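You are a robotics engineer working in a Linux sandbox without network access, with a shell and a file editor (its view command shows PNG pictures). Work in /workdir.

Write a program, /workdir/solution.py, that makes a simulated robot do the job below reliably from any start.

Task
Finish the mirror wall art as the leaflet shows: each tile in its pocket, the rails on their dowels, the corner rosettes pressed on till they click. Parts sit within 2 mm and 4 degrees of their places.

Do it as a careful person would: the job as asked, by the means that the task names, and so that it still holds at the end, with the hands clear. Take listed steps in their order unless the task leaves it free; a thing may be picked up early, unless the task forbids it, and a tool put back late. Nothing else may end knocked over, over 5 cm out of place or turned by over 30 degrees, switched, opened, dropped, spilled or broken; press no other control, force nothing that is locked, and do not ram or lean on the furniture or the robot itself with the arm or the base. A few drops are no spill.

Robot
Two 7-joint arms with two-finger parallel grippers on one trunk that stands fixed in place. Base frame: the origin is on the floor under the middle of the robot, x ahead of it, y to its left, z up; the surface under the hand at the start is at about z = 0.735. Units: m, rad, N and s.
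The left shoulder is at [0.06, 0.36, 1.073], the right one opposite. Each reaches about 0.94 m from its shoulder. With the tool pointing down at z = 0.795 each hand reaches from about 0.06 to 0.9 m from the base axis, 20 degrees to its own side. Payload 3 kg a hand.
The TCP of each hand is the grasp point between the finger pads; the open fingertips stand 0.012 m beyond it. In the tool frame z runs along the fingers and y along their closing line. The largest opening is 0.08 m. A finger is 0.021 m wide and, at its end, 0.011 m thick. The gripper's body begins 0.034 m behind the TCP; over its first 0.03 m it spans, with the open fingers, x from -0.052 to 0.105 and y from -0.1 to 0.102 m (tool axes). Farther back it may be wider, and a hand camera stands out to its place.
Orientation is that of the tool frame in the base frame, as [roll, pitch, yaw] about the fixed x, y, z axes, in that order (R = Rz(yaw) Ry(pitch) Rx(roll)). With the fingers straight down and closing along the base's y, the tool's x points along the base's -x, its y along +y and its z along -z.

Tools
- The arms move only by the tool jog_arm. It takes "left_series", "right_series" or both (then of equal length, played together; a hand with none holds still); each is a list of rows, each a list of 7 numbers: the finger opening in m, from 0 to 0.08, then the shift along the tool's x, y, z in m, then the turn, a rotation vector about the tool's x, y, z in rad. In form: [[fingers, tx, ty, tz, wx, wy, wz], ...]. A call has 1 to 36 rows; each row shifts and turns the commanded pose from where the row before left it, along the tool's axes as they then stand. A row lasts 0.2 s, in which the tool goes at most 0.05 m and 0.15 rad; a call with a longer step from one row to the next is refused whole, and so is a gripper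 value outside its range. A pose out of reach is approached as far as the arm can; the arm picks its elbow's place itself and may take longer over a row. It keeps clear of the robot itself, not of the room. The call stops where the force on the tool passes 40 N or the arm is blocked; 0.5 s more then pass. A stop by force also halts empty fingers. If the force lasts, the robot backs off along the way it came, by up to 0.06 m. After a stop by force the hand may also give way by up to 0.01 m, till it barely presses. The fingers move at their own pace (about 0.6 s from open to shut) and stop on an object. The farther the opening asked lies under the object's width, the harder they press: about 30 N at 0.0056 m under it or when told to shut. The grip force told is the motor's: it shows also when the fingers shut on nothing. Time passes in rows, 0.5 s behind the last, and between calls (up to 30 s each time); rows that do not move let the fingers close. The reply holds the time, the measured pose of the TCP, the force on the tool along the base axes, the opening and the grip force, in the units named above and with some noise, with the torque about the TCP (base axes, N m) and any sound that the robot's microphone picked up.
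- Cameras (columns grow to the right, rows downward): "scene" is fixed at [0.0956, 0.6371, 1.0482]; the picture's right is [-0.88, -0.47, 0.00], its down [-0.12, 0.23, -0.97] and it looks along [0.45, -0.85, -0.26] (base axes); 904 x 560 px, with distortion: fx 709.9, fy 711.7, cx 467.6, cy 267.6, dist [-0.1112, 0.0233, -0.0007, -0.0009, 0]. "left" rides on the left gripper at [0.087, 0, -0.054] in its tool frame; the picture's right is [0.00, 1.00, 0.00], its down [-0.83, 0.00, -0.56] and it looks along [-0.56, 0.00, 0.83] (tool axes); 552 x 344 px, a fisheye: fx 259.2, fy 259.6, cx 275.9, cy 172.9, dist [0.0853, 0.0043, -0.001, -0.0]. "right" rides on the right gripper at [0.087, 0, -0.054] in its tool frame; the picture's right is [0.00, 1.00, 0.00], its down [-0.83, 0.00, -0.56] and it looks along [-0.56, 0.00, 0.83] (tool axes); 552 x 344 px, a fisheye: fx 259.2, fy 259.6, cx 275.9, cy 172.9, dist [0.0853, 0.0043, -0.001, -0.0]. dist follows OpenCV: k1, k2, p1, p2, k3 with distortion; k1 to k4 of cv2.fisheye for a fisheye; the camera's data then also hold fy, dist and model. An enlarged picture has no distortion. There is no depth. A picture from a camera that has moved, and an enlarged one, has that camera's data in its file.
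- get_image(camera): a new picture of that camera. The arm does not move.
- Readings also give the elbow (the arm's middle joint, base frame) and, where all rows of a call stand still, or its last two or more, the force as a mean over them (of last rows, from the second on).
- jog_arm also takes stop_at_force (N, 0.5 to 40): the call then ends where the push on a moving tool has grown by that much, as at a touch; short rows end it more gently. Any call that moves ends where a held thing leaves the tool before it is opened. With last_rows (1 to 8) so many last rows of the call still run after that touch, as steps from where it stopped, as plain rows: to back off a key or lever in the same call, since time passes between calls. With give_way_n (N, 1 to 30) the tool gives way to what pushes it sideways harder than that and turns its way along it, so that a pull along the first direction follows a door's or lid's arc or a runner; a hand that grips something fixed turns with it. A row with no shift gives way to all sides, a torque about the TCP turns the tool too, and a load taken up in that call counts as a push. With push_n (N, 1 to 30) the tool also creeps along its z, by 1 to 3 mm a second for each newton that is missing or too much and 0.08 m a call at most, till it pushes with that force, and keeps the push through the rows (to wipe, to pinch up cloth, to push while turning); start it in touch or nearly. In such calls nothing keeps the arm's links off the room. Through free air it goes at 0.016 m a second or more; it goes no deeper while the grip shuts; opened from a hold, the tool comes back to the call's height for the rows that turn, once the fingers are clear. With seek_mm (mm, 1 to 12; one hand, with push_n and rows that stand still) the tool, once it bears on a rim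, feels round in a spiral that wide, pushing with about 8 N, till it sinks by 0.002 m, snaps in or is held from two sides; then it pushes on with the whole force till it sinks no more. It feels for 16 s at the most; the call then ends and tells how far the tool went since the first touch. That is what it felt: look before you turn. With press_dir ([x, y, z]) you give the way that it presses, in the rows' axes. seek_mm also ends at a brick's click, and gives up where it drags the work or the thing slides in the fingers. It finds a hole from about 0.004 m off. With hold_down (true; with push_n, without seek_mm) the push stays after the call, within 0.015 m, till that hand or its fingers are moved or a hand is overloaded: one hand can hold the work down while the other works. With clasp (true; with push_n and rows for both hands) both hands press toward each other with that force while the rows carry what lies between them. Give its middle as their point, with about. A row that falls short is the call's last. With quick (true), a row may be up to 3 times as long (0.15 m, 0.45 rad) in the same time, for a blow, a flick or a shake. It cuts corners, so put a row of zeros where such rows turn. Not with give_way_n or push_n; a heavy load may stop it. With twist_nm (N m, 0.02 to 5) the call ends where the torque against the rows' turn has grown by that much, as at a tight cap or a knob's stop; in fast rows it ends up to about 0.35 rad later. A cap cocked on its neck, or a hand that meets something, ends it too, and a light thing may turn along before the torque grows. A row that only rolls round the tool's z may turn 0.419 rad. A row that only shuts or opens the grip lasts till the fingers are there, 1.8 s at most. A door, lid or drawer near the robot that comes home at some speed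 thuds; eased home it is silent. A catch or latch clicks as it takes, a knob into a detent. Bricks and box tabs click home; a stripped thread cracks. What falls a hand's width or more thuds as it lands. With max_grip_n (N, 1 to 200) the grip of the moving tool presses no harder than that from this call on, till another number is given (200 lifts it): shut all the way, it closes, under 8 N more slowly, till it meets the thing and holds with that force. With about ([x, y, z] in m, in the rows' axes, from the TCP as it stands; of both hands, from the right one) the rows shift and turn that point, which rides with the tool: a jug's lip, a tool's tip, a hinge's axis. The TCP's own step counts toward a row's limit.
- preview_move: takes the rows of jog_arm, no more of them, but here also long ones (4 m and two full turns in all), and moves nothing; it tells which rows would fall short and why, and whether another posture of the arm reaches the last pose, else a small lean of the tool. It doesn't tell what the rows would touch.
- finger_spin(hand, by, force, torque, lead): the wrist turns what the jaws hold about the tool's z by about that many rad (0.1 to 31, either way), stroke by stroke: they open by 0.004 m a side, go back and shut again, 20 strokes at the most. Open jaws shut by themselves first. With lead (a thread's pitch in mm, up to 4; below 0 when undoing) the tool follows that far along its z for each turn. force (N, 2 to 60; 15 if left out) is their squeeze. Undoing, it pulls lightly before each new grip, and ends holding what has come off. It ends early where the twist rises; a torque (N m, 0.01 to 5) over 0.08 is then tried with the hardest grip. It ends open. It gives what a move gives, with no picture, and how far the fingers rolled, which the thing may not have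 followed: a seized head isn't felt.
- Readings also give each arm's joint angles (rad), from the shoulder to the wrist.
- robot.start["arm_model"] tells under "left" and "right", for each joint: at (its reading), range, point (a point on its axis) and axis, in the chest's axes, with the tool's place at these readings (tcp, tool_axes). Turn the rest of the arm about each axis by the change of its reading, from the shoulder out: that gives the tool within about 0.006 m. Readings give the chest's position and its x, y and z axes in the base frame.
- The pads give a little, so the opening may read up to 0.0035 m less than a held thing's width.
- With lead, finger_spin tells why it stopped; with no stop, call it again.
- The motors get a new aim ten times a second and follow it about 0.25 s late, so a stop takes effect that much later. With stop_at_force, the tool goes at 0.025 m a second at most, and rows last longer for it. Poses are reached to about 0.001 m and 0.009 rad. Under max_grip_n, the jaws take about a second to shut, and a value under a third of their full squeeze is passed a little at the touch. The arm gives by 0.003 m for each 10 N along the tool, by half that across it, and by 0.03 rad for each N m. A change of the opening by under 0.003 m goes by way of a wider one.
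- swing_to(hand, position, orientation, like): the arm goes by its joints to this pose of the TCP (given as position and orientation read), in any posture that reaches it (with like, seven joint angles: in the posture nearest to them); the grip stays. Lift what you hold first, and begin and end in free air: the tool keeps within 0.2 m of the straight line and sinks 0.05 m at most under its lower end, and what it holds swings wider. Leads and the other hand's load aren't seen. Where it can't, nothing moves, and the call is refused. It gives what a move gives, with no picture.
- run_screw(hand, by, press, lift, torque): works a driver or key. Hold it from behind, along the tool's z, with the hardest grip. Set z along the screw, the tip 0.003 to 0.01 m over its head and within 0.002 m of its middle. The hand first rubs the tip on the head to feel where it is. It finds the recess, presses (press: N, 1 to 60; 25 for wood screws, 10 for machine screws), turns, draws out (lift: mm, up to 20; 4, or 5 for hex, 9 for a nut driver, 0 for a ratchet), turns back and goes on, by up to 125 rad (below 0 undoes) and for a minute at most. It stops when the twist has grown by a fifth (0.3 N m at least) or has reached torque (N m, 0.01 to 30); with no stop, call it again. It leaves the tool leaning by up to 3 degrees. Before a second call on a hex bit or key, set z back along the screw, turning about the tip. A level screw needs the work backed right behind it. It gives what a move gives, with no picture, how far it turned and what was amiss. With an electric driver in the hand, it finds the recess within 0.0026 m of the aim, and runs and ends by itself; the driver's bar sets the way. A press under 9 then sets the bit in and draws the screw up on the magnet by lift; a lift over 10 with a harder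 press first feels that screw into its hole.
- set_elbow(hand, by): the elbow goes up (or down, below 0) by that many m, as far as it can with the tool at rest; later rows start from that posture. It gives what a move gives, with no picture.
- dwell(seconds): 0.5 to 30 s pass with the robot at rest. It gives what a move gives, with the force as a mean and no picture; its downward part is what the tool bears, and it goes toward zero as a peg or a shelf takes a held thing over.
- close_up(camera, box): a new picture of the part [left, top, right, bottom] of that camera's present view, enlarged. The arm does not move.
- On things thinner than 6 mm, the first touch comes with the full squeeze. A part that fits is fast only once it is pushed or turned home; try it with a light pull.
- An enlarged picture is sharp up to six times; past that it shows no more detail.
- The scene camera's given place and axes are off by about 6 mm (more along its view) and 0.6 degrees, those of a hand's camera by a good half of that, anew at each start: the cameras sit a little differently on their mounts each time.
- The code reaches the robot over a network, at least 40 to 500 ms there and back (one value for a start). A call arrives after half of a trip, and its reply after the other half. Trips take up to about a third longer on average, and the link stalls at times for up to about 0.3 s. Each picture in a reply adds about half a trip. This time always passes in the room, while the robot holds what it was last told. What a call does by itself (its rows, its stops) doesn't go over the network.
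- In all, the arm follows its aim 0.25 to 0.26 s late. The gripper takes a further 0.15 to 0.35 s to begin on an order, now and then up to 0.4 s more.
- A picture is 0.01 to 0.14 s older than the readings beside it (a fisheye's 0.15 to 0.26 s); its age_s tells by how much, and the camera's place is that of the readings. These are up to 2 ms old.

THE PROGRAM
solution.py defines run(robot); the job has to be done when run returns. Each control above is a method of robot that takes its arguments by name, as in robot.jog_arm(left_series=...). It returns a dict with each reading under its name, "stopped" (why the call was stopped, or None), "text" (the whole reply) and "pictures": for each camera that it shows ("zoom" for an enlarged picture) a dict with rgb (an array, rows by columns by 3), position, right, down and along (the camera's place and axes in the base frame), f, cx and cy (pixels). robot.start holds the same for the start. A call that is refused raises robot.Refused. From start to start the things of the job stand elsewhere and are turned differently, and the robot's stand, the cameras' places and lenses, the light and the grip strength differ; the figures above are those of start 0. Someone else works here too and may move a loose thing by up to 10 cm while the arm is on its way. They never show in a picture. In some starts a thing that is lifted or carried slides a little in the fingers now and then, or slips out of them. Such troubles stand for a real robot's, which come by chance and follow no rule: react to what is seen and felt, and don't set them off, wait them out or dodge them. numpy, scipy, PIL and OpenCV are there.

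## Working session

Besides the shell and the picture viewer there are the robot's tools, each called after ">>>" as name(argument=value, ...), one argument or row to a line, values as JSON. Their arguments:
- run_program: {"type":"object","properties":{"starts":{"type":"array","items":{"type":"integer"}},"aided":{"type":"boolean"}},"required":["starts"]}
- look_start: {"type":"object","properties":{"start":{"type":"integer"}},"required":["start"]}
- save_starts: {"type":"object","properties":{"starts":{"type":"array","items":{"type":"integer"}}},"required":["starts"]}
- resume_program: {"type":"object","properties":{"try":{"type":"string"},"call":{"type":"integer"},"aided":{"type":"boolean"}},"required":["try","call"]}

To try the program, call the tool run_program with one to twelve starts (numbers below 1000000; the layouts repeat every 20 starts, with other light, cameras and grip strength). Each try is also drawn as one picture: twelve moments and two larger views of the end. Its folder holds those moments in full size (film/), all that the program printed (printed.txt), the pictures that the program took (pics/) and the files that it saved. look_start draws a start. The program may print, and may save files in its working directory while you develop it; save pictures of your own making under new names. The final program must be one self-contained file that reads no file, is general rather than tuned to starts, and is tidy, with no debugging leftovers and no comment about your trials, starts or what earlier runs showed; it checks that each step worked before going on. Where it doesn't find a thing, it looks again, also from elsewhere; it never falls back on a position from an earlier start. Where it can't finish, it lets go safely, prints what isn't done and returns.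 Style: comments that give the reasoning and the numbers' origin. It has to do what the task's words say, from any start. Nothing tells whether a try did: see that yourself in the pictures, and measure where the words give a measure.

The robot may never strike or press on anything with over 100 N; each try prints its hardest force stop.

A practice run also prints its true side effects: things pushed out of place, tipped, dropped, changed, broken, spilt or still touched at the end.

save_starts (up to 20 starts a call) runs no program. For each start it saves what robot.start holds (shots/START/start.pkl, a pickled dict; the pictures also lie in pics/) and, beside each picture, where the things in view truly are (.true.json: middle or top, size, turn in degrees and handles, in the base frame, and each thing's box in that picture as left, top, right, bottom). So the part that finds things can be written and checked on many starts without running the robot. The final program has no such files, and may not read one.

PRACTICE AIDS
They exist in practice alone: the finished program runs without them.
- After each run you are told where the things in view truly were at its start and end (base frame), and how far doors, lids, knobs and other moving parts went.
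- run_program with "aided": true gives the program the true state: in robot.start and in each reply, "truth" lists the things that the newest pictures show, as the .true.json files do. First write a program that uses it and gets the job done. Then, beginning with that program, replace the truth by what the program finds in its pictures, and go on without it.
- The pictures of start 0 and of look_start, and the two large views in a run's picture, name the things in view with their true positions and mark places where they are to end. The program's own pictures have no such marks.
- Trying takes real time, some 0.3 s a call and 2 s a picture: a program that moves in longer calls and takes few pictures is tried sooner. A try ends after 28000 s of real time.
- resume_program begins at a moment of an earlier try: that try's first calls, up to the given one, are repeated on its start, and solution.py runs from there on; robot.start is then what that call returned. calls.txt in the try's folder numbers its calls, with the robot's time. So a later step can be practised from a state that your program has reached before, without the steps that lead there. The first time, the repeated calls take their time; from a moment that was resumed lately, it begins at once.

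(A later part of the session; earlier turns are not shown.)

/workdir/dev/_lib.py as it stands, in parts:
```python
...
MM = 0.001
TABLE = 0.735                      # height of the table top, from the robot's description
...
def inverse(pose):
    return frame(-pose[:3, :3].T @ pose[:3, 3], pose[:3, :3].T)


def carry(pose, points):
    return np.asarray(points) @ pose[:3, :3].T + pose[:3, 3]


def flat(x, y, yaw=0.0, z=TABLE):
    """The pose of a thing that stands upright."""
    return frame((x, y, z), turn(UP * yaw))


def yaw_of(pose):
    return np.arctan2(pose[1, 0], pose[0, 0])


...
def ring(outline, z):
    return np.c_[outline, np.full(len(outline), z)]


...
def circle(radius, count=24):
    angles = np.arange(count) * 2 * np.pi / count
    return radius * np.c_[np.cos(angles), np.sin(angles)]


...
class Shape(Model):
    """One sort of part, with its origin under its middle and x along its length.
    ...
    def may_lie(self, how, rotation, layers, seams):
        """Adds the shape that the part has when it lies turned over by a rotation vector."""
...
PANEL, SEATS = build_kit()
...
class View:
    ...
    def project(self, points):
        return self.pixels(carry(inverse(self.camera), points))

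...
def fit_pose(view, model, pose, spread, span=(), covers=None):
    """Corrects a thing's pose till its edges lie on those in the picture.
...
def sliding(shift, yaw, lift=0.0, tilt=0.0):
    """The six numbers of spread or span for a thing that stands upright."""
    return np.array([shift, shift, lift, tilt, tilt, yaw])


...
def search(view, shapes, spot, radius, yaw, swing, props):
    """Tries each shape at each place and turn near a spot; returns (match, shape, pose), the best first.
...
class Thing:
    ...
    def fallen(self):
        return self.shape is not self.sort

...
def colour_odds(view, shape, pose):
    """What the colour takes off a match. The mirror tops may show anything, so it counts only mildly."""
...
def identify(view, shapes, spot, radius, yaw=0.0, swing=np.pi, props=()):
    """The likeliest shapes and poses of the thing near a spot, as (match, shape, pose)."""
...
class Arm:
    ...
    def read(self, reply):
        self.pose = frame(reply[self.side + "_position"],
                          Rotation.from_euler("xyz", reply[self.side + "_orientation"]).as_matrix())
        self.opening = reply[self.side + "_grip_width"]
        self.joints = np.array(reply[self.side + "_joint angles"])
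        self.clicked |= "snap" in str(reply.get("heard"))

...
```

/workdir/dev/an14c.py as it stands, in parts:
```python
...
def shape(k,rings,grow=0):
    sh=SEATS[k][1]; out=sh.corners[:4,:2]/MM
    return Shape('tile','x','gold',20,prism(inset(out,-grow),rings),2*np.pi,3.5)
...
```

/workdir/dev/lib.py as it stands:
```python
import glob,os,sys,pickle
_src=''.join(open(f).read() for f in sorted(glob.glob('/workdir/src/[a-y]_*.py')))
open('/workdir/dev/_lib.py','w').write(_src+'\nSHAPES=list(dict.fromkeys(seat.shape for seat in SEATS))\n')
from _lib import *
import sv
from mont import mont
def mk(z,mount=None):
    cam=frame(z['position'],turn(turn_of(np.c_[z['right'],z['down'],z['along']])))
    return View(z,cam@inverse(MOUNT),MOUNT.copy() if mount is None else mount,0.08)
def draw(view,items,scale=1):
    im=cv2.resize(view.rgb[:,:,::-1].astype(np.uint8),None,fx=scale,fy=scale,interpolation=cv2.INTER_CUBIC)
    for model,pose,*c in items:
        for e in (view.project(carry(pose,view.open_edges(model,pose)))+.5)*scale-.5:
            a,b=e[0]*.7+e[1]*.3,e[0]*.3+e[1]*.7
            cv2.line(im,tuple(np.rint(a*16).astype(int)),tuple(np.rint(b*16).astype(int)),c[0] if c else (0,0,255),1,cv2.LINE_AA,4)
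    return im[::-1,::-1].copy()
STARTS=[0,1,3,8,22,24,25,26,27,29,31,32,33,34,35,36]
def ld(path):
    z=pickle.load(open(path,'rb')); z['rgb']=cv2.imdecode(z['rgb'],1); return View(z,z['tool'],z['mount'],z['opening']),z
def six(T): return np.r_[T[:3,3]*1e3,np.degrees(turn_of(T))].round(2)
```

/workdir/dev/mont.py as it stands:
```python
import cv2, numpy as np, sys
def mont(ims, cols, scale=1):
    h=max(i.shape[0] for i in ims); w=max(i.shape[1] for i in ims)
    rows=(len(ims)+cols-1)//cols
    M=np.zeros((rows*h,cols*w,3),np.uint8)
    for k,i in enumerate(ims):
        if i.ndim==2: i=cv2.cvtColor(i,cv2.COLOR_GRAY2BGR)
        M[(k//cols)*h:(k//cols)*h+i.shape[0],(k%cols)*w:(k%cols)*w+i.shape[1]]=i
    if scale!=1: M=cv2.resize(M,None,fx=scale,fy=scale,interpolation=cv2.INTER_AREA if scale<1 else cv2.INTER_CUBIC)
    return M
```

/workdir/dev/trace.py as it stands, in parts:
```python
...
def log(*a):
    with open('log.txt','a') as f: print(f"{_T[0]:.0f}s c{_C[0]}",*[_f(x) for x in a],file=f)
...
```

```bash
cd /workdir; grep -n -i "drop\|slip" runs/049_start108/log.txt | head; tail -70 runs/049_start108/log.txt | cut -c1-220
```

```text
98:282s c153 X dropped <gold tile 47 x 20 0.80 [0.697, 0.118]> 10 12 [555.0, -289.0, 735.0, -87.9] [[[0.621, -0.106, 0.742], -15.0, 0], [[0.664, -0.046, 0.742], 164.0, 0], [[0.858, 0.022, 0.742], -170.0, 0], [[0.537, -0.214, 0.758], -76.0, 0], [[0.549, -0.262, 0.758], -76.0, 0], [[0.561, -0.316, 0.758], -76.0, 0], [[0.573, -0.358, 0.758], -76.0, 0]]
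99:282s c153 TROUBLE injected drop
247:676s c363 X dropped <long rail 0.97 [0.632, -0.53]> 8 16 [555.9, -288.9, 735.0, -87.8] [[[0.46, -0.293, 0.755], 92.0, 0], [[0.656, -0.469, 0.744], 48.0, 90], [[0.635, -0.58, 0.746], 6.0, 0], [[0.605, -0.63, 0.746], 2.0, 0]]
248:676s c363 TROUBLE injected drop
341:956s c504 X dropped <rosette 0.80 [0.656, -0.101]> 8 9 [556.5, -288.9, 735.0, -87.8] [[[0.715, -0.238, 0.754], 88.0, 0]]
342:956s c504 TROUBLE injected drop
1319s c744  inspect v181 <None 0.04 [0.511, 0.391]> True [503.0, 396.5, 735.0, -0.0] []
1322s c747  inspect v182 <rosette 0.03 [0.658, 0.393]> False [650.1, 384.5, 735.0, -0.0] []
1325s c750  inspect v183 <None 0.03 [0.658, 0.393]> True [650.1, 384.5, 735.0, -0.0] []
1331s c753   aloft v184 [[0.57, 'rosette on its side', [546.6, -329.1, 765.4, 0.5, 1.2, -44.1]]]
1336s c756   aloft v185 []
1336s c756 state 17
1336s c756 TROUBLE no part for step 6 is found
1336s c756 survey
1364s c771     fit v192 panel 0.672 [0.2, -4.1, -0.0, -0.0, 0.0, -0.6]
1364s c771     fit v192 panel 0.599 [-0.2, 4.0, -0.0, 0.0, -0.0, -0.6]
1364s c771     fit v192 panel 0.676 [-0.0, -0.0, -0.0, -0.0, 0.0, 0.0]
1364s c771  room 0.41 -0.687 2 [555.7, -288.7, 735.0, -87.6] <rosette 0.40 [0.525, -0.047]> 11
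1364s c771 clear_panel rosette
1372s c774  inspect v193 <rosette 0.40 [0.525, -0.047]> False [518.0, -58.4, 735.0, 0.0] []
1377s c777  inspect v194 <None 0.40 [0.525, -0.047]> True [518.0, -58.4, 735.0, 0.0] []
1381s c780  inspect v195 <rosette 0.20 [0.623, 0.257]> False [623.1, 246.1, 735.0, -0.0] []
1384s c783  inspect v196 <None 0.20 [0.623, 0.257]> True [623.1, 246.1, 735.0, -0.0] []
1388s c786  inspect v197 <rosette 0.35 [0.512, 0.265]> False [509.7, 257.8, 735.0, -0.0] []
1391s c789  inspect v198 <None 0.35 [0.512, 0.265]> True [509.7, 257.8, 735.0, -0.0] []
1394s c792  inspect v199 <rosette -0.06 [0.509, 0.339]> False [512.4, 349.1, 735.0, -0.0] []
1398s c795  inspect v200 <None -0.06 [0.509, 0.339]> True [512.4, 349.1, 735.0, -0.0] []
1398s c795  inspect v200 <rosette -0.20 [1.116, 0.008]> False [1076.2, 20.2, 735.0, 0.0] []
1398s c795  inspect v200 <None -0.20 [1.116, 0.008]> True [1076.2, 20.2, 735.0, 0.0] []
1401s c798  inspect v201 <rosette -0.08 [0.654, 0.338]> False [662.9, 348.0, 735.0, -0.0] []
1405s c801  inspect v202 <None -0.08 [0.654, 0.338]> True [662.9, 348.0, 735.0, -0.0] []
1405s c801  inspect v202 <rosette -0.22 [1.108, -0.632]> False [1077.9, -658.0, 734.9, -0.0] []
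1405s c801  inspect v202 <None -0.22 [1.108, -0.632]> True [1077.9, -658.0, 734.9, -0.0] []
1408s c804  inspect v203 <rosette 0.02 [0.508, 0.393]> False [499.9, 397.1, 735.0, -0.0] []
1412s c807  inspect v204 <None 0.02 [0.508, 0.393]> True [499.9, 397.1, 735.0, -0.0] []
1415s c810  inspect v205 <rosette -0.01 [0.648, 0.395]> False [656.8, 390.7, 735.0, 0.0] []
1418s c813  inspect v206 <None -0.01 [0.648, 0.395]> True [656.8, 390.7, 735.0, 0.0] []
1422s c816  inspect v207 <rosette 0.23 [0.514, 0.443]> False [521.4, 441.2, 735.0, -0.0] []
1425s c819  inspect v208 <None 0.23 [0.514, 0.443]> True [521.4, 441.2, 735.0, -0.0] []
1425s c819   park right
1436s c823  inspect v209 <rosette 0.23 [0.665, 0.446]> False [655.2, 440.7, 735.0, 0.0] []
1440s c826  inspect v210 <None 0.23 [0.665, 0.446]> True [655.2, 440.7, 735.0, 0.0] []
1447s c829   aloft v211 []
1447s c829 state 17
1447s c829 TROUBLE no part for step 6 is found
1447s c829 survey
1447s c829   park left
1483s c844    swing [1.4, -0.6, -1.1, 2.5, -0.6, 1.0, 0.2] -> [0.3, -0.3, -0.0, 2.5, 0.0, 0.9, 0.1] off 0.003
1486s c847     fit v218 panel 0.681 [0.5, -4.0, -0.0, -0.0, 0.0, -0.6]
1486s c847     fit v218 panel 0.606 [-0.5, 3.9, -0.0, 0.0, -0.0, -0.5]
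1486s c847     fit v218 panel 0.678 [0.2, 0.1, -0.0, -0.0, 0.0, 0.0]
1486s c847  room 0.41 -0.687 2 [555.8, -288.9, 735.0, -87.6] <rosette 0.42 [0.523, -0.045]> <rosette 0.43 [0.512, 0.264]> 9
1486s c847 clear_panel rosette
1494s c850  inspect v219 <rosette 0.43 [0.512, 0.264]> False [514.8, 259.2, 735.0, 0.0] []
1497s c853  inspect v220 <None 0.43 [0.512, 0.264]> True [514.8, 259.2, 735.0, 0.0] []
1501s c856  inspect v221 <rosette 0.42 [0.523, -0.045]> False [519.2, -59.6, 735.0, 0.0] []
1505s c859  inspect v222 <None 0.42 [0.523, -0.045]> True [519.2, -59.6, 735.0, 0.0] []
1509s c862  inspect v223 <rosette 0.23 [0.625, 0.256]> False [623.9, 246.8, 735.0, 0.0] []
1512s c865  inspect v224 <None 0.23 [0.625, 0.256]> True [623.9, 246.8, 735.0, 0.0] []
1516s c868  inspect v225 <rosette 0.00 [0.506, 0.337]> False [513.1, 343.1, 735.0, -0.0] []
1519s c871  inspect v226 <None 0.00 [0.506, 0.337]> True [513.1, 343.1, 735.0, -0.0] []
1522s c874  inspect v227 <rosette 0.08 [0.649, 0.338]> False [645.2, 326.0, 735.0, 0.0] []
1525s c877  inspect v228 <None 0.08 [0.649, 0.338]> True [645.2, 326.0, 735.0, 0.0] []
1525s c877  inspect v228 <rosette -0.23 [1.125, 0.009]> False [1079.4, -6.0, 734.9, -0.0] []
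1525s c877  inspect v228 <None -0.23 [1.125, 0.009]> True [1079.4, -6.0, 734.9, -0.0] []
1525s c877  inspect v228 <rosette -0.22 [1.123, -0.637]> False [1079.1, -665.7, 734.9, -0.0] []
1525s c877  inspect v228 <None -0.22 [1.123, -0.637]> True [1079.1, -665.7, 734.9, -0.0] []
1529s c880  inspect v229 <rosette 0.12 [0.51, 0.392]> False [502.5, 389.7, 735.0, 0.0] []
1532s c883  inspect v230 <None 0.12 [0.51, 0.392]> True [502.5, 389.7, 735.0, 0.0] []
1536s c886  inspect v231 <rosette 0.01 [0.653, 0.395]> False [645.9, 386.7, 735.0, -0.0] []
1539s c889  inspect v232 <None 0.01 [0.653, 0.395]> True [645.9, 386.7, 735.0, -0.0] []
1544s c892   aloft v233 [[0.6, 'rosette on its side', [498.2, -206.2, 756.7, 0.1, -1.1, 8.8]]]
1549s c895   aloft v234 []
1549s c895 state 17
1549s c895 TROUBLE no part for step 6 is found
1549s c895   park right
```

```bash
cd /workdir/dev; cat > an56.py <<'E'
from lib import *
ims=[]
ros=SEATS[-1].shape
for n in (193,194,221,222):
    v,z=ld(f'/workdir/runs/049_start108/v{n}.pkl')
    for spot,rad in (((0.525,-0.047,TABLE),0.014),((0.525,-0.047,TABLE),0.03)):
        g=identify(v,[ros]+ros.fallen,np.array(spot),rad)
        print(n,rad,[(round(m,2),s.name,six(p)) for m,s,p in g])
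    ims.append(cv2.resize(draw(v,[(s,p) for m,s,p in g if s is not ros],2),(700,600)))
cv2.imwrite('/tmp/a.png',np.vstack([np.hstack(ims[:2]),np.hstack(ims[2:])]))
E
python3 an56.py
```

```text
193 0.014 [(np.float64(0.44), 'rosette on its side', array([ 521.54,  -51.59,  734.93,   -0.  ,   -0.  , -114.67])), (np.float64(0.26), 'rosette', array([517.76, -57.  , 735.  ,   0.  ,   0.  ,  -0.  ]))]
193 0.03 [(np.float64(0.44), 'rosette on its side', array([ 521.54,  -51.59,  734.93,   -0.  ,   -0.  , -114.67])), (np.float64(0.26), 'rosette', array([517.76, -57.  , 735.  ,   0.  ,   0.  ,  -0.  ]))]
194 0.014 [(np.float64(0.5), 'rosette on its side', array([ 520.74,  -52.13,  735.23,   -0.  ,   -0.  , -113.11])), (np.float64(0.22), 'rosette', array([519.66, -54.41, 735.12,   0.  ,   0.  ,  -0.  ]))]
194 0.03 [(np.float64(0.5), 'rosette on its side', array([ 520.74,  -52.13,  735.23,   -0.  ,   -0.  , -113.11])), (np.float64(0.25), 'rosette', array([515.93, -66.8 , 734.98,   0.  ,   0.  ,  -0.  ]))]
221 0.014 [(np.float64(0.45), 'rosette on its side', array([ 521.03,  -51.29,  734.88,   -0.  ,   -0.  , -113.02])), (np.float64(0.31), 'rosette', array([517.58, -56.86, 734.96,   0.  ,   0.  ,  -0.  ]))]
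221 0.03 [(np.float64(0.45), 'rosette on its side', array([ 521.03,  -51.29,  734.88,   -0.  ,   -0.  , -113.02])), (np.float64(0.31), 'rosette', array([517.58, -56.86, 734.96,   0.  ,   0.  ,  -0.  ]))]
222 0.014 [(np.float64(0.47), 'rosette on its side', array([ 520.71,  -52.  ,  735.31,   -0.  ,   -0.  , -113.23])), (np.float64(0.25), 'rosette', array([518.14, -60.79, 734.89,  -0.  ,   0.  ,   0.  ]))]
222 0.03 [(np.float64(0.47), 'rosette on its side', array([ 520.71,  -52.  ,  735.31,   -0.  ,   -0.  , -113.23])), (np.float64(0.27), 'rosette', array([515.76, -64.94, 734.95,  -0.  ,  -0.  ,  -0.  ]))]
```

View /tmp/a.png

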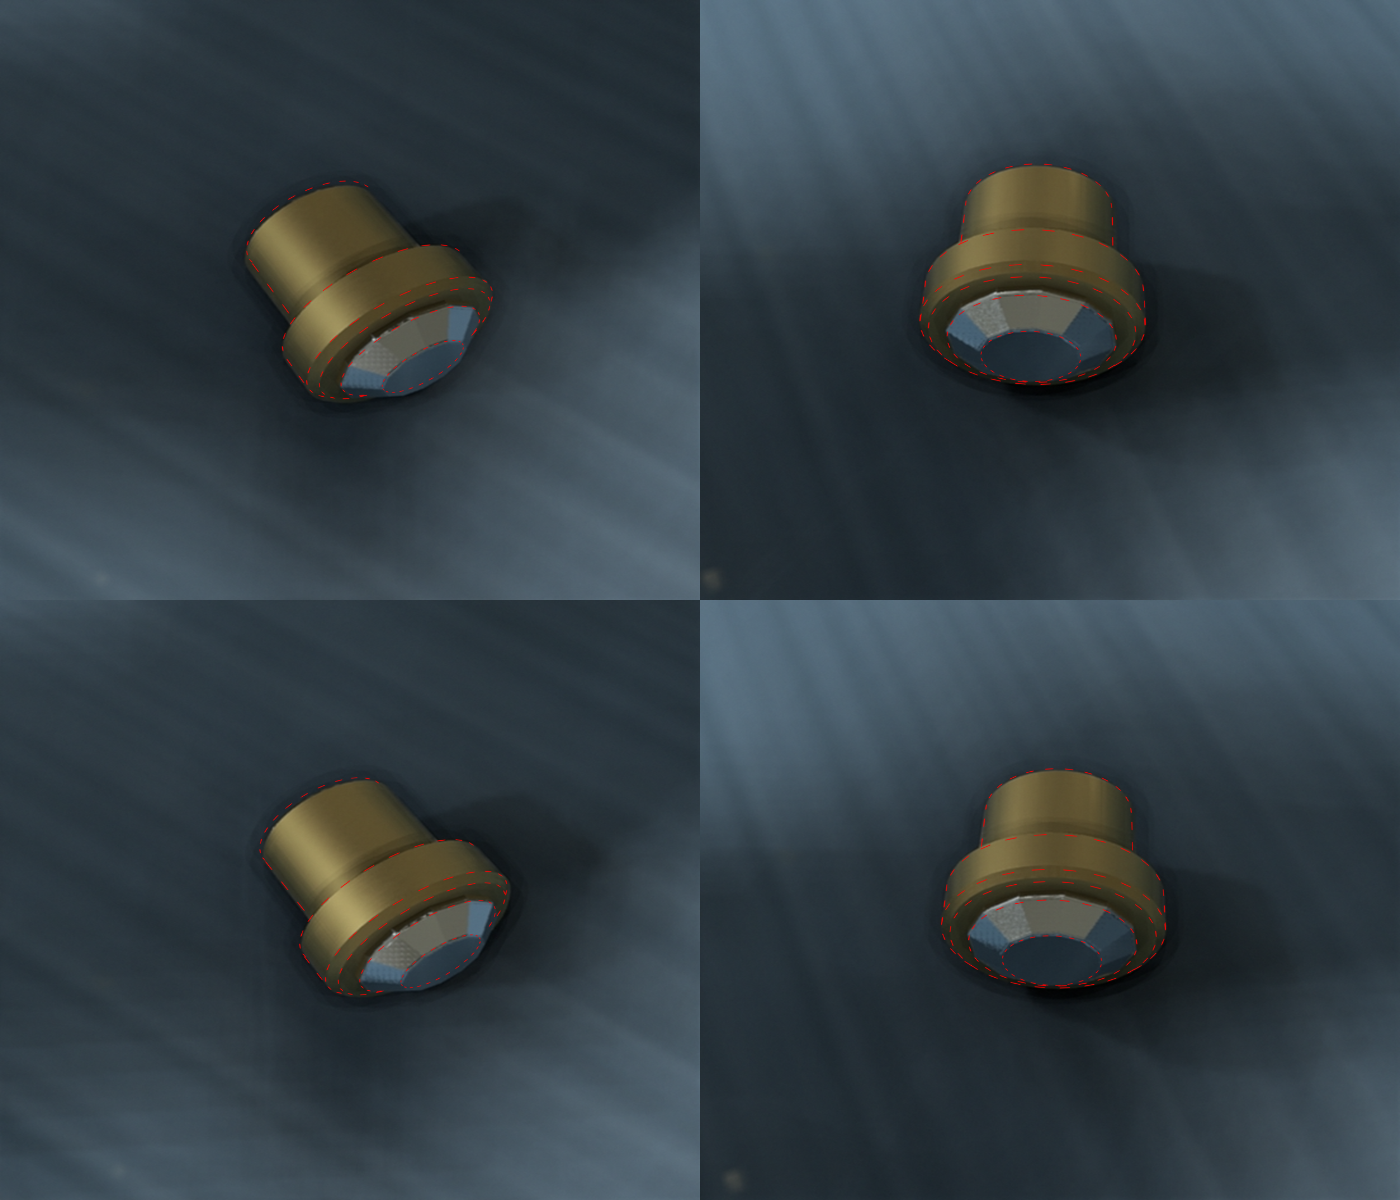

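```bash
cd /workdir/dev; grep -l "rosette on its side" ../runs/04*/log.txt ../runs/03*/log.txt; grep -h "inspect.*<rosette on its side" ../runs/0[34]*/log.txt | cut -c1-150 | head -30; grep "inspect.*<rosette on its side" ../runs/0[34]*/log.txt | cut -c1-60 | head -30
cat > an56.py <<'E'
from lib import *
ims=[]
ros=SEATS[-1].shape
for n in (193,194):
    v,z=ld(f'/workdir/runs/049_start108/v{n}.pkl')
    g=search(v,ros.fallen,np.array((0.525,-0.047,TABLE)),0.014,0,np.pi,())
    m,s,p=g[0]; print(m,colour_odds(v,s,p))
    v.rgb=np.clip(v.rgb*1.6,0,255)
    im=draw(v,[(s,p)],4); c=((np.array(v.rgb.shape[1::-1])-v.project(carry(p,(0,0,.017))))*4).astype(int)
    ims.append(im[max(0,c[1]-350):c[1]+350,max(0,c[0]-350):c[0]+350]); print(im.shape)
cv2.imwrite('/tmp/a.png',np.hstack(ims))
E
python3 an56.py
```

```text
../runs/045_start3/log.txt
../runs/045_start9/log.txt
../runs/048_start100/log.txt
../runs/048_start101/log.txt
../runs/048_start102/log.txt
../runs/048_start103/log.txt
../runs/048_start104/log.txt
../runs/048_start105/log.txt
../runs/048_start106/log.txt
../runs/048_start111/log.txt
../runs/048_start112/log.txt
../runs/048_start113/log.txt
../runs/048_start114/log.txt
../runs/048_start118/log.txt
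../runs/049_start108/log.txt
../runs/049_start109/log.txt
../runs/049_start110/log.txt
../runs/049_start115/log.txt
../runs/049_start117/log.txt
../runs/049_start119/log.txt
824s c381  inspect v93 <rosette on its side 0.60 [0.63, -0.518]> True [632.1, -517.6, 735.2, -170.9] [[0.22, 'rosette']]
1255s c637  inspect v141 <rosette on its side 0.55 [0.472, -0.467]> True [470.8, -465.6, 734.9, -65.8] [[0.24, 'rosette']]
1351s c692  inspect v149 <rosette on its side 0.54 [0.472, -0.466]> True [470.8, -465.1, 734.8, -20.6] [[0.27, 'rosette']]
../runs/045_start3/log.txt:824s c381  inspect v93 <rosette o
../runs/049_start119/log.txt:1255s c637  inspect v141 <roset
../runs/049_start119/log.txt:1351s c692  inspect v149 <roset
0.520399092940893 0.0
(2208, 2208, 3)
0.581638595173236 0.0
(2208, 2208, 3)
```

View /tmp/a.png

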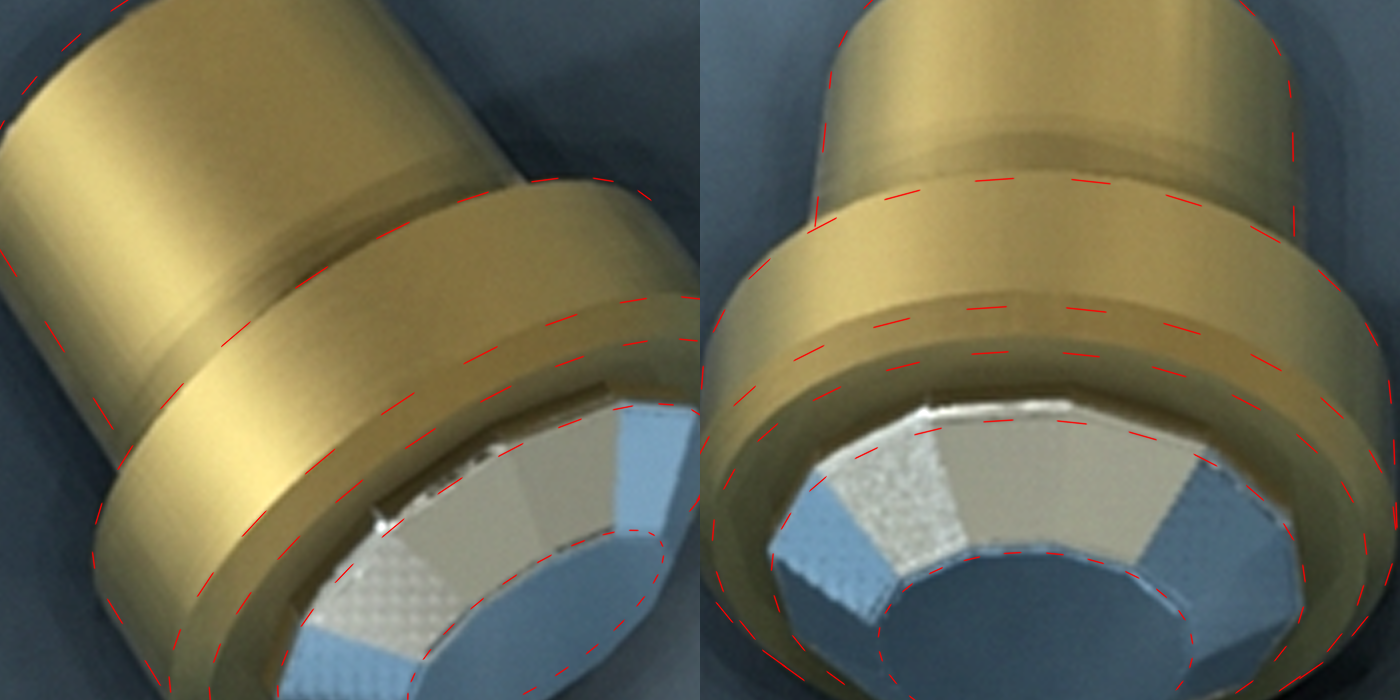

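```bash
cd /workdir/dev; cat > an57.py <<'E'
from lib import *
import re,glob
ros=SEATS[-1].shape
lying=[]
for run,n,xy in (('049_start108',193,(.525,-.047)),('049_start108',194,(.525,-.047)),('049_start108',221,(.525,-.047)),('049_start108',222,(.525,-.047)),('049_start119',141,(.471,-.466)),('049_start119',149,(.471,-.466)),('045_start3',93,(.632,-.518))):
    v,z=ld(f'/workdir/runs/{run}/v{n}.pkl')
    m,s,p=search(v,ros.fallen,np.array((*xy,TABLE)),0.014,0,np.pi,())[0]; lying.append((v,p))
up=[]
for f in sorted(glob.glob('/workdir/runs/048_*/log.txt')):
    l=[x for x in open(f) if re.search(r'inspect v\d+ <rosette 0\.[6-9]',x)]
    for x in l[:1]:
        n=re.search(r'v(\d+)',x).group(1); pos=eval(re.search(r'(True|False) (\[.*?\])',x).group(2))
        v,z=ld(f.replace('log.txt',f'v{n}.pkl')); up.append((v,flat(pos[0]*MM,pos[1]*MM)))
print(len(up))
def make(q):
    rs,z0,z1,rc,z2,rt,z3,rg,z4,rh,z5,tilt=q
    R=[[(rs,z0),(rs,z1)],[(rc,z1),(rc,z2),(rt,z3)],[(rg,z4),(rh,z5)]]
    layers=[[ring(circle(r),z) for r,z in rings] for rings in R]
    s=Shape('rosette','rosette','gold',layers,0)
    s.may_lie('on its side',(0,np.radians(tilt),0),layers,[(rings[0][p],rings[1][p]) for rings in layers[:2] for p in (6,18)])
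    return s
def score(q,show=False):
    s=make(q)
    a=[fit_pose(v,s.fallen[0],p,sliding(2*MM,.05,.3*MM),())[1] for v,p in lying]
    b=[fit_pose(v,s,p,sliding(2*MM,0,.3*MM),())[1] for v,p in up]
    if show: print(np.round(a,2),np.round(b,2))
    return np.mean(a)+np.mean(b)
q=np.array([13,1,23.3,18,31.5,16.5,33,13.4,34.6,7.8,38.2,77.9]); best=score(q,True)
import time; t=time.time()
for step in (0.5,0.5,0.25,0.25):
    for i in range(len(q)):
        for sg in (1,-1):
            while True:
                r=q.copy(); r[i]+=sg*step*(2 if i==11 else 1); sc=score(r)
                if sc>best+1e-3: q,best=r,sc
                else: break
    print(q,best,time.time()-t,flush=True)
score(q,True)
E
export OMP_NUM_THREADS=1 OPENBLAS_NUM_THREADS=1; timeout 500 python3 an57.py
```

```text
12
[0.52 0.58 0.53 0.55 0.64 0.57 0.68] [0.8  0.82 0.82 0.8  0.78 0.76 0.77 0.79 0.75 0.71 0.79 0.77]
[12.5  1.5 23.3 18.  31.5 16.5 33.  13.4 34.1  7.3 38.2 75.9] 1.4625386594693635 5.036993026733398
[13.5  1.5 23.3 18.  31.5 16.5 33.  13.4 34.1  7.8 38.2 75.9] 1.5230398818164659 9.737586498260498
[13.5   1.75 23.3  18.   31.25 16.5  32.75 13.15 34.35  7.8  38.2  76.4 ] 1.5951357467643603 14.808706998825073
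[13.5   1.75 23.3  18.   31.25 16.5  32.75 13.15 34.1   7.8  38.2  76.4 ] 1.599709738191531 19.116484880447388
[0.81 0.78 0.83 0.76 0.87 0.82 0.52] [0.85 0.85 0.83 0.82 0.82 0.83 0.88 0.85 0.81 0.74 0.86 0.82]
```

```bash
cd /workdir/dev; python3 - <<'E'
s=open('an57.py').read()
s=s.replace("sliding(2*MM,.05,.3*MM),())","sliding(2*MM,.05,.3*MM),sliding(1.5*MM,.05))")
s=s.replace("q=np.array([13,1,23.3,18,31.5,16.5,33,13.4,34.6,7.8,38.2,77.9])","q=np.array([13.5,1.7,23.2,18,31.2,16.5,32.7,13.2,34.1,7.8,38.2,76.4])")
s=s.replace("(0.5,0.5,0.25,0.25)","(0.3,0.2,0.2,0.1,0.1)")
open('an57.py','w').write(s)
E
export OMP_NUM_THREADS=1 OPENBLAS_NUM_THREADS=1; timeout 500 python3 an57.py
```

```text
12
[0.83 0.8  0.84 0.76 0.87 0.83 0.55] [0.86 0.86 0.84 0.83 0.82 0.83 0.89 0.87 0.81 0.75 0.87 0.81]
[13.5  1.7 23.2 18.  31.2 16.5 32.7 13.2 34.1  7.8 38.2 75.8] 1.6192940791144421 5.019474744796753
[13.5  1.7 23.2 18.  31.2 16.5 32.7 13.2 34.1  7.8 38.2 76.2] 1.6259274457771213 10.099184513092041
[13.5  1.7 23.2 18.  31.2 16.5 32.7 13.2 34.1  7.8 38.2 76.2] 1.6259274457771213 15.045592308044434
[13.5  1.7 23.2 18.  31.2 16.5 32.7 13.2 34.1  7.8 38.3 76.2] 1.6276007954526417 20.857397317886353
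[13.5  1.7 23.2 18.  31.2 16.5 32.7 13.2 34.1  7.8 38.3 76.2] 1.6276007954526417 26.47501516342163
[0.84 0.81 0.84 0.78 0.86 0.83 0.56] [0.86 0.87 0.84 0.83 0.82 0.82 0.89 0.87 0.81 0.76 0.88 0.82]
```

```bash
cd /workdir/dev; cat > an58.py <<'E'
exec(open('an57.py').read().split("q=np.array")[0])
q=np.array([13.5,1.7,23.2,18,31.2,16.5,32.7,13.2,34.1,7.8,38.2,76.2]); s=make(q).fallen[0]
ims=[]
for v,p in lying:
    f,m=fit_pose(v,s,p,np.array([3*MM,3*MM,2*MM,0,.3,.1]),np.array([2*MM,2*MM,0,0,.2,.05])); print(round(m,2),six(inverse(flat(*f[:2,3],yaw_of(f)))@f))
v,p=lying[-1]
im=draw(v,[(s,f)],2); cv2.imwrite('/tmp/a.png',im)
E
python3 an58.py; grep -n "v93" ../runs/045_start3/log.txt | head
```

```text
12
0.83 [ 0.    0.    0.44  0.    0.03 -0.  ]
0.81 [ 0.    0.    0.05  0.   -0.2   0.  ]
0.85 [ 0.    0.    0.55 -0.    0.02  0.  ]
0.78 [ 0.    0.    0.32  0.   -0.14  0.  ]
0.88 [ 0.    0.    0.02  0.   -0.19  0.  ]
0.84 [ 0.    0.    0.13  0.   -0.1   0.  ]
0.8 [ 0.    0.    0.65  0.    2.47 -0.  ]
221:824s c381  inspect v93 <rosette on its side 0.60 [0.63, -0.518]> True [632.1, -517.6, 735.2, -170.9] [[0.22, 'rosette']]
```

View /tmp/a.png

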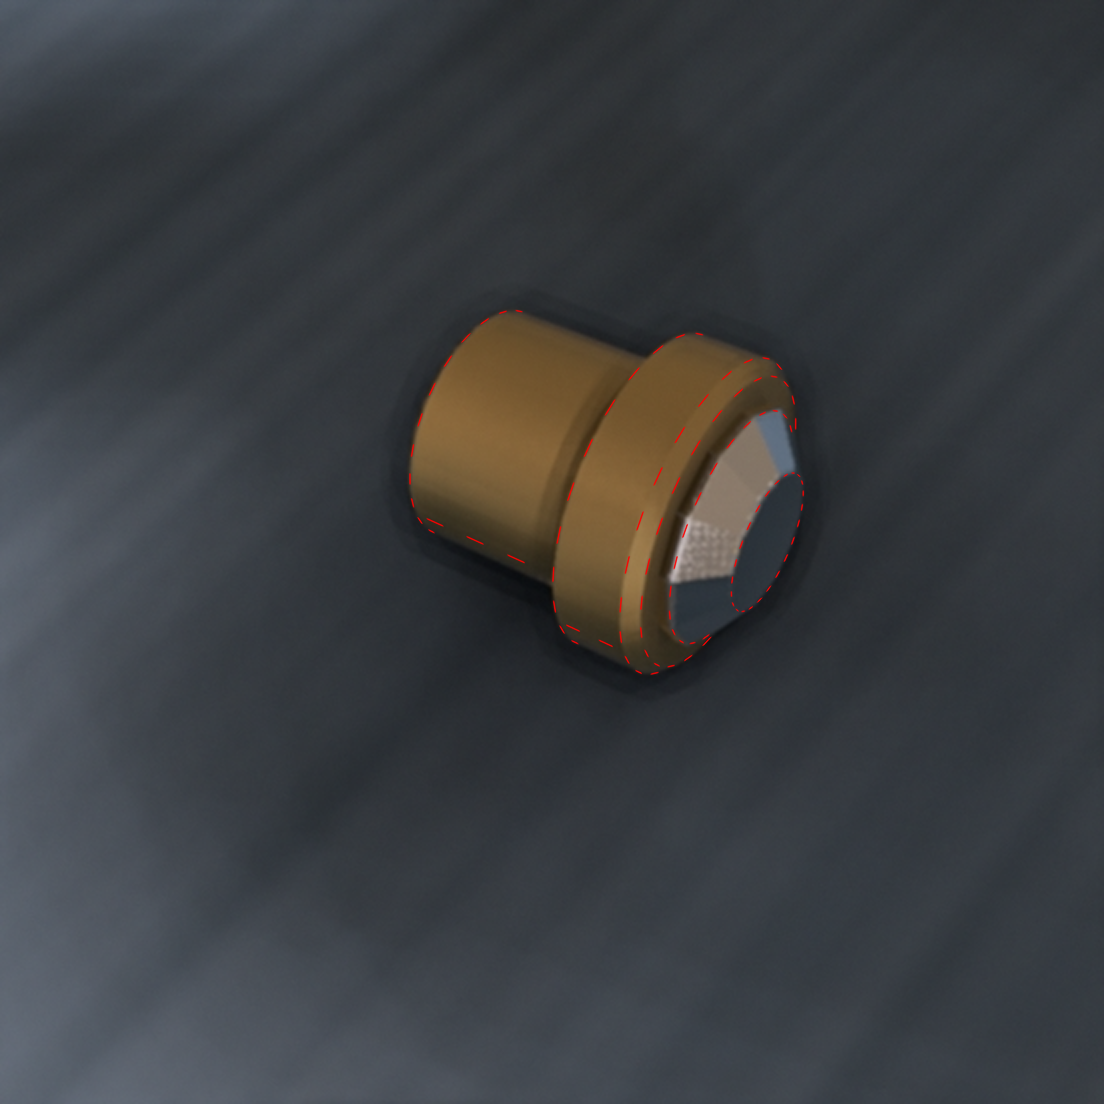

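```bash
cd /workdir; cp -r src src_ctx10a; cd dev; cat ed.py; cat xstop.py xrails.py xdrop1.py; grep -n "X dropped" ../runs/049_start110/log.txt | cut -c1-250;  grep -n "inspect" ../runs/049_start110/log.txt | tail -60 | cut -c1-130 | grep -v None | head -30
```

```text
def rep(path,*pairs):
    path='/workdir/src/'+path; s=open(path).read()
    for a,b in zip(pairs[::2],pairs[1::2]):
        assert s.count(a)==1,(s.count(a),a)
        s=s.replace(a,b)
    open(path,'w').write(s)
def cut(path,a,b,new):
    "replace from the start of a up to the start of b (b None: to the end)"
    path='/workdir/src/'+path; s=open(path).read()
    assert s.count(a)==1,(s.count(a),a)
    i=s.index(a); k=len(s) if b is None else s.index(b,i+1)
    open(path,'w').write(s[:i]+new+s[k:])
_wrap('clear_panel'); _wrap('take_over'); _wrap('grasp',False,lambda j,r,arm,*a:log('  grasped',arm,arm.opening,arm.reply['left_ft_force'],arm.reply['right_ft_force']))
_fa=find_aloft
def find_aloft(view,*a):
    g=_fa(view,*a); log('  aloft',view,[(round(float(m),2),s.name,six(p)) for m,s,p in g[:2]]); return g
_sv=Job.survey; _BAD=[0,0]
def survey(self):
    if len(self.filled)>_BAD[1]: _BAD[:]=[0,len(self.filled)]
    _BAD[0]+=1
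    if _BAD[0]>4: self.setbacks=99; raise Trouble('dev stop')
    _sv(self)
Job.survey=survey
SEATS[:]=[s for s in SEATS if s.step>=5]
_drag=Job.drag
def drag(self,arm,thing,tool,opening,shift):
    def truth():
        r=arm.robot.get_image(camera='scene'); c=[t for t in r.get('truth',[]) if thing.shape.kind in t['name']]
        if not c: return None
        t=min(c,key=lambda t:apart(t['centre'],thing.spot)); return t['centre'],t['yaw'],t['tilt']
    log('lean',np.linalg.norm(yaw_and_lean(tool)[1]),self.margin(hand_solids(tool,opening),self.obstacles(thing))*1e3,truth()); _drag(self,arm,thing,tool,opening,shift); log('  dragged',truth())
Job.drag=drag
# dev: injected drops, to practise the recovery
_SKIP=True
if _SKIP: SEATS[:]=[s for s in SEATS if s.step==5]
_TODO={'rail':['topple']}
_ins=Job.insert
def _truth(arm,kind):
    r=arm.robot.get_image(camera='scene')
    return [(t['centre'],t['yaw'],t['tilt']) for t in r.get('truth',[]) if kind in t['name']]
def insert(self,arm,seat,goal):
    todo=_TODO.get(seat.shape.kind)
    if not todo: return _ins(self,arm,seat,goal)
    how=todo.pop(0); thing=arm.load; rng=np.random.default_rng(int(abs(arm.position[0])*1e6))
    if how=='topple':
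        obst=self.fixtures()+self.loose(thing)+self.built()
        spots=[flat(x,y,yaw_of(thing.pose)) for x in np.arange(.34,.62,.04) for y in np.arange(-.5,.2,.04)]
        spots=[p for p in spots if arm.strain(p@inverse(arm.held))<.3 and self.on_table(thing,p)] or [thing.pose]
        p=max(spots,key=lambda p:clearance([thing.shape.hull.at(p)],obst,.08)-.05*apart(p[:3,3],thing.spot))
        top=shifted(p@inverse(arm.held),UP*(.085 if thing.is_rail else .03)); self.travel(arm,top)
        if thing.is_rail: tilted=frame(top[:3,3],turn(p[:3,0]*rng.choice([-1.,1.]))@top[:3,:3])
        else: tilted=top@nudge((0,0,0,0,0,0)); y,l=yaw_and_lean(top); tilted=hand_pose(top[:3,3],y,l+toward(y+np.pi,.9))
        arm.move(tilted)
    else:
        p=self.panel@flat(rng.uniform(-.14,.14),rng.uniform(-.1,.1),0,0)
        top=shifted(flat(*p[:2,3],yaw_of(thing.pose)+rng.uniform(-.6,.6),CRUISE)@inverse(arm.held),0*UP)
        if arm.strain(top)>.5: top=flat(*self.panel[:2,3],yaw_of(thing.pose),CRUISE)@inverse(arm.held)
        self.travel(arm,top)
    arm.dropped.add(thing.sort); arm.load=None; arm.fingers(.07); arm.move(shifted(top,UP*.04))
    log('X dropped',how,thing,_truth(arm,seat.shape.kind))
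    raise Trouble('injected drop')
Job.insert=insert
_wrap('clear_panel'); _wrap('take_over'); _wrap('grasp',False,lambda j,r,arm,*a:log('  grasped',arm,arm.opening,arm.reply['left_ft_force'],arm.reply['right_ft_force']))
_fa=find_aloft
def find_aloft(view,*a):
    g=_fa(view,*a); log('  aloft',view,[(round(float(m),2),s.name,six(p)) for m,s,p in g[:2]]); return g
_sv=Job.survey; _BAD=[0,0]
def survey(self):
    if len(self.filled)>_BAD[1]: _BAD[:]=[0,len(self.filled)]
    _BAD[0]+=1
    if _BAD[0]>4: self.setbacks=99; raise Trouble('dev stop')
    _sv(self)
Job.survey=survey
95:287s c154 X dropped <silver tile 57 x 20 0.67 [0.548, 0.179]> 12 15 [562.9, -287.4, 735.0, -88.7] [[[0.473, 0.119, 0.742], -74.0, 0], [[0.538, 0.09, 0.742], -20.0, 0], [[0.591, -0.175, 0.763], -79.0, 0], [[0.545, -0.214, 0.758], -77.0, 0], [[0.557
363:1152s c650 X dropped <long rail 0.90 [0.586, -0.523]> 9 16 [563.1, -287.4, 735.0, -88.6] [[[0.467, -0.29, 0.755], 91.0, 0], [[0.617, -0.439, 0.761], 28.0, 7], [[0.593, -0.58, 0.746], 10.0, 0], [[0.517, -0.633, 0.746], 178.0, 0]]
589:1669s c946 X dropped <rosette 0.74 [0.557, -0.043]> 6 13 [562.7, -287.6, 735.0, -88.7] [[[0.551, 0.026, 0.754], 34.0, 0]]
706:2042s c1175  inspect v300 <rosette -0.06 [0.51, 0.338]> False [513.7, 343.2, 735.0, -0.0] []
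708:2048s c1181  inspect v302 <rosette 0.07 [0.655, 0.34]> False [648.9, 325.6, 735.0, 0.0] []
710:2051s c1184  inspect v303 <rosette -0.26 [1.12, 0.025]> False [1078.6, -32.1, 734.9, 0.0] []
712:2051s c1184  inspect v303 <rosette -0.22 [1.116, -0.663]> False [1117.7, -646.2, 734.9, 0.0] []
714:2055s c1187  inspect v304 <rosette 0.01 [0.507, 0.39]> False [501.3, 390.8, 735.0, 0.0] []
716:2062s c1193  inspect v306 <rosette -0.06 [0.654, 0.389]> False [664.9, 390.9, 735.0, 0.0] []
718:2065s c1196  inspect v307 <rosette -0.15 [1.118, 0.133]> False [1096.3, 153.3, 735.0, 0.0] []
720:2068s c1199  inspect v308 <rosette 0.18 [0.508, 0.441]> False [506.1, 441.7, 735.0, 0.0] []
723:2082s c1206  inspect v310 <rosette 0.19 [0.667, 0.442]> False [650.5, 441.3, 735.0, 0.0] []
736:2137s c1233  inspect v320 <rosette 0.61 [0.539, -0.087]> False [539.2, -86.6, 735.0, -0.0] []
738:2145s c1239  inspect v322 <rosette 0.16 [0.622, 0.259]> False [622.9, 245.7, 735.0, 0.0] []
740:2152s c1245  inspect v324 <rosette 0.37 [0.51, 0.264]> False [513.2, 260.2, 735.0, -0.0] []
742:2155s c1248  inspect v325 <rosette -0.22 [1.113, 0.005]> False [1074.1, -13.7, 735.0, 0.0] []
744:2158s c1251  inspect v326 <rosette -0.05 [0.508, 0.338]> False [512.2, 342.5, 735.0, -0.0] []
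746:2165s c1257  inspect v328 <rosette 0.05 [0.653, 0.339]> False [643.7, 326.7, 735.0, -0.0] []
748:2169s c1260  inspect v329 <rosette -0.38 [1.123, -0.66]> False [1107.0, -683.0, 735.0, -0.0] []
750:2172s c1263  inspect v330 <rosette 0.04 [0.512, 0.39]> False [500.3, 390.2, 735.0, -0.0] []
752:2179s c1269  inspect v332 <rosette -0.03 [0.655, 0.391]> False [662.1, 388.8, 735.0, 0.0] []
754:2186s c1275  inspect v334 <rosette 0.02 [0.518, 0.44]> False [523.7, 440.5, 735.0, 0.0] []
765:2233s c1299  inspect v344 <rosette 0.59 [0.54, -0.087]> False [540.2, -86.5, 735.0, -0.0] []
767:2242s c1305  inspect v346 <rosette 0.20 [0.624, 0.255]> False [610.4, 243.2, 735.0, -0.0] []
769:2249s c1311  inspect v348 <rosette 0.34 [0.511, 0.265]> False [511.5, 253.0, 735.0, -0.0] []
771:2252s c1314  inspect v349 <rosette -0.25 [1.12, -0.004]> False [1077.6, -18.4, 734.9, 0.0] []
773:2256s c1317  inspect v350 <rosette -0.05 [0.507, 0.337]> False [514.0, 342.2, 735.0, -0.0] []
775:2262s c1323  inspect v352 <rosette 0.04 [0.656, 0.339]> False [648.3, 325.5, 735.0, 0.0] []
777:2266s c1326  inspect v353 <rosette -0.11 [1.125, -0.664]> False [1077.8, -627.5, 734.9, 0.0] []
779:2269s c1329  inspect v354 <rosette 0.03 [0.51, 0.39]> False [502.9, 390.3, 735.0, 0.0] []
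781:2276s c1335  inspect v356 <rosette -0.06 [0.659, 0.391]> False [663.9, 390.4, 735.0, -0.0] []
783:2282s c1341  inspect v358 <rosette 0.27 [0.503, 0.437]> False [519.2, 446.4, 735.0, 0.0] []
786:2297s c1348  inspect v360 <rosette 0.11 [0.632, 0.443]> False [644.4, 431.4, 735.0, 0.0] []
```

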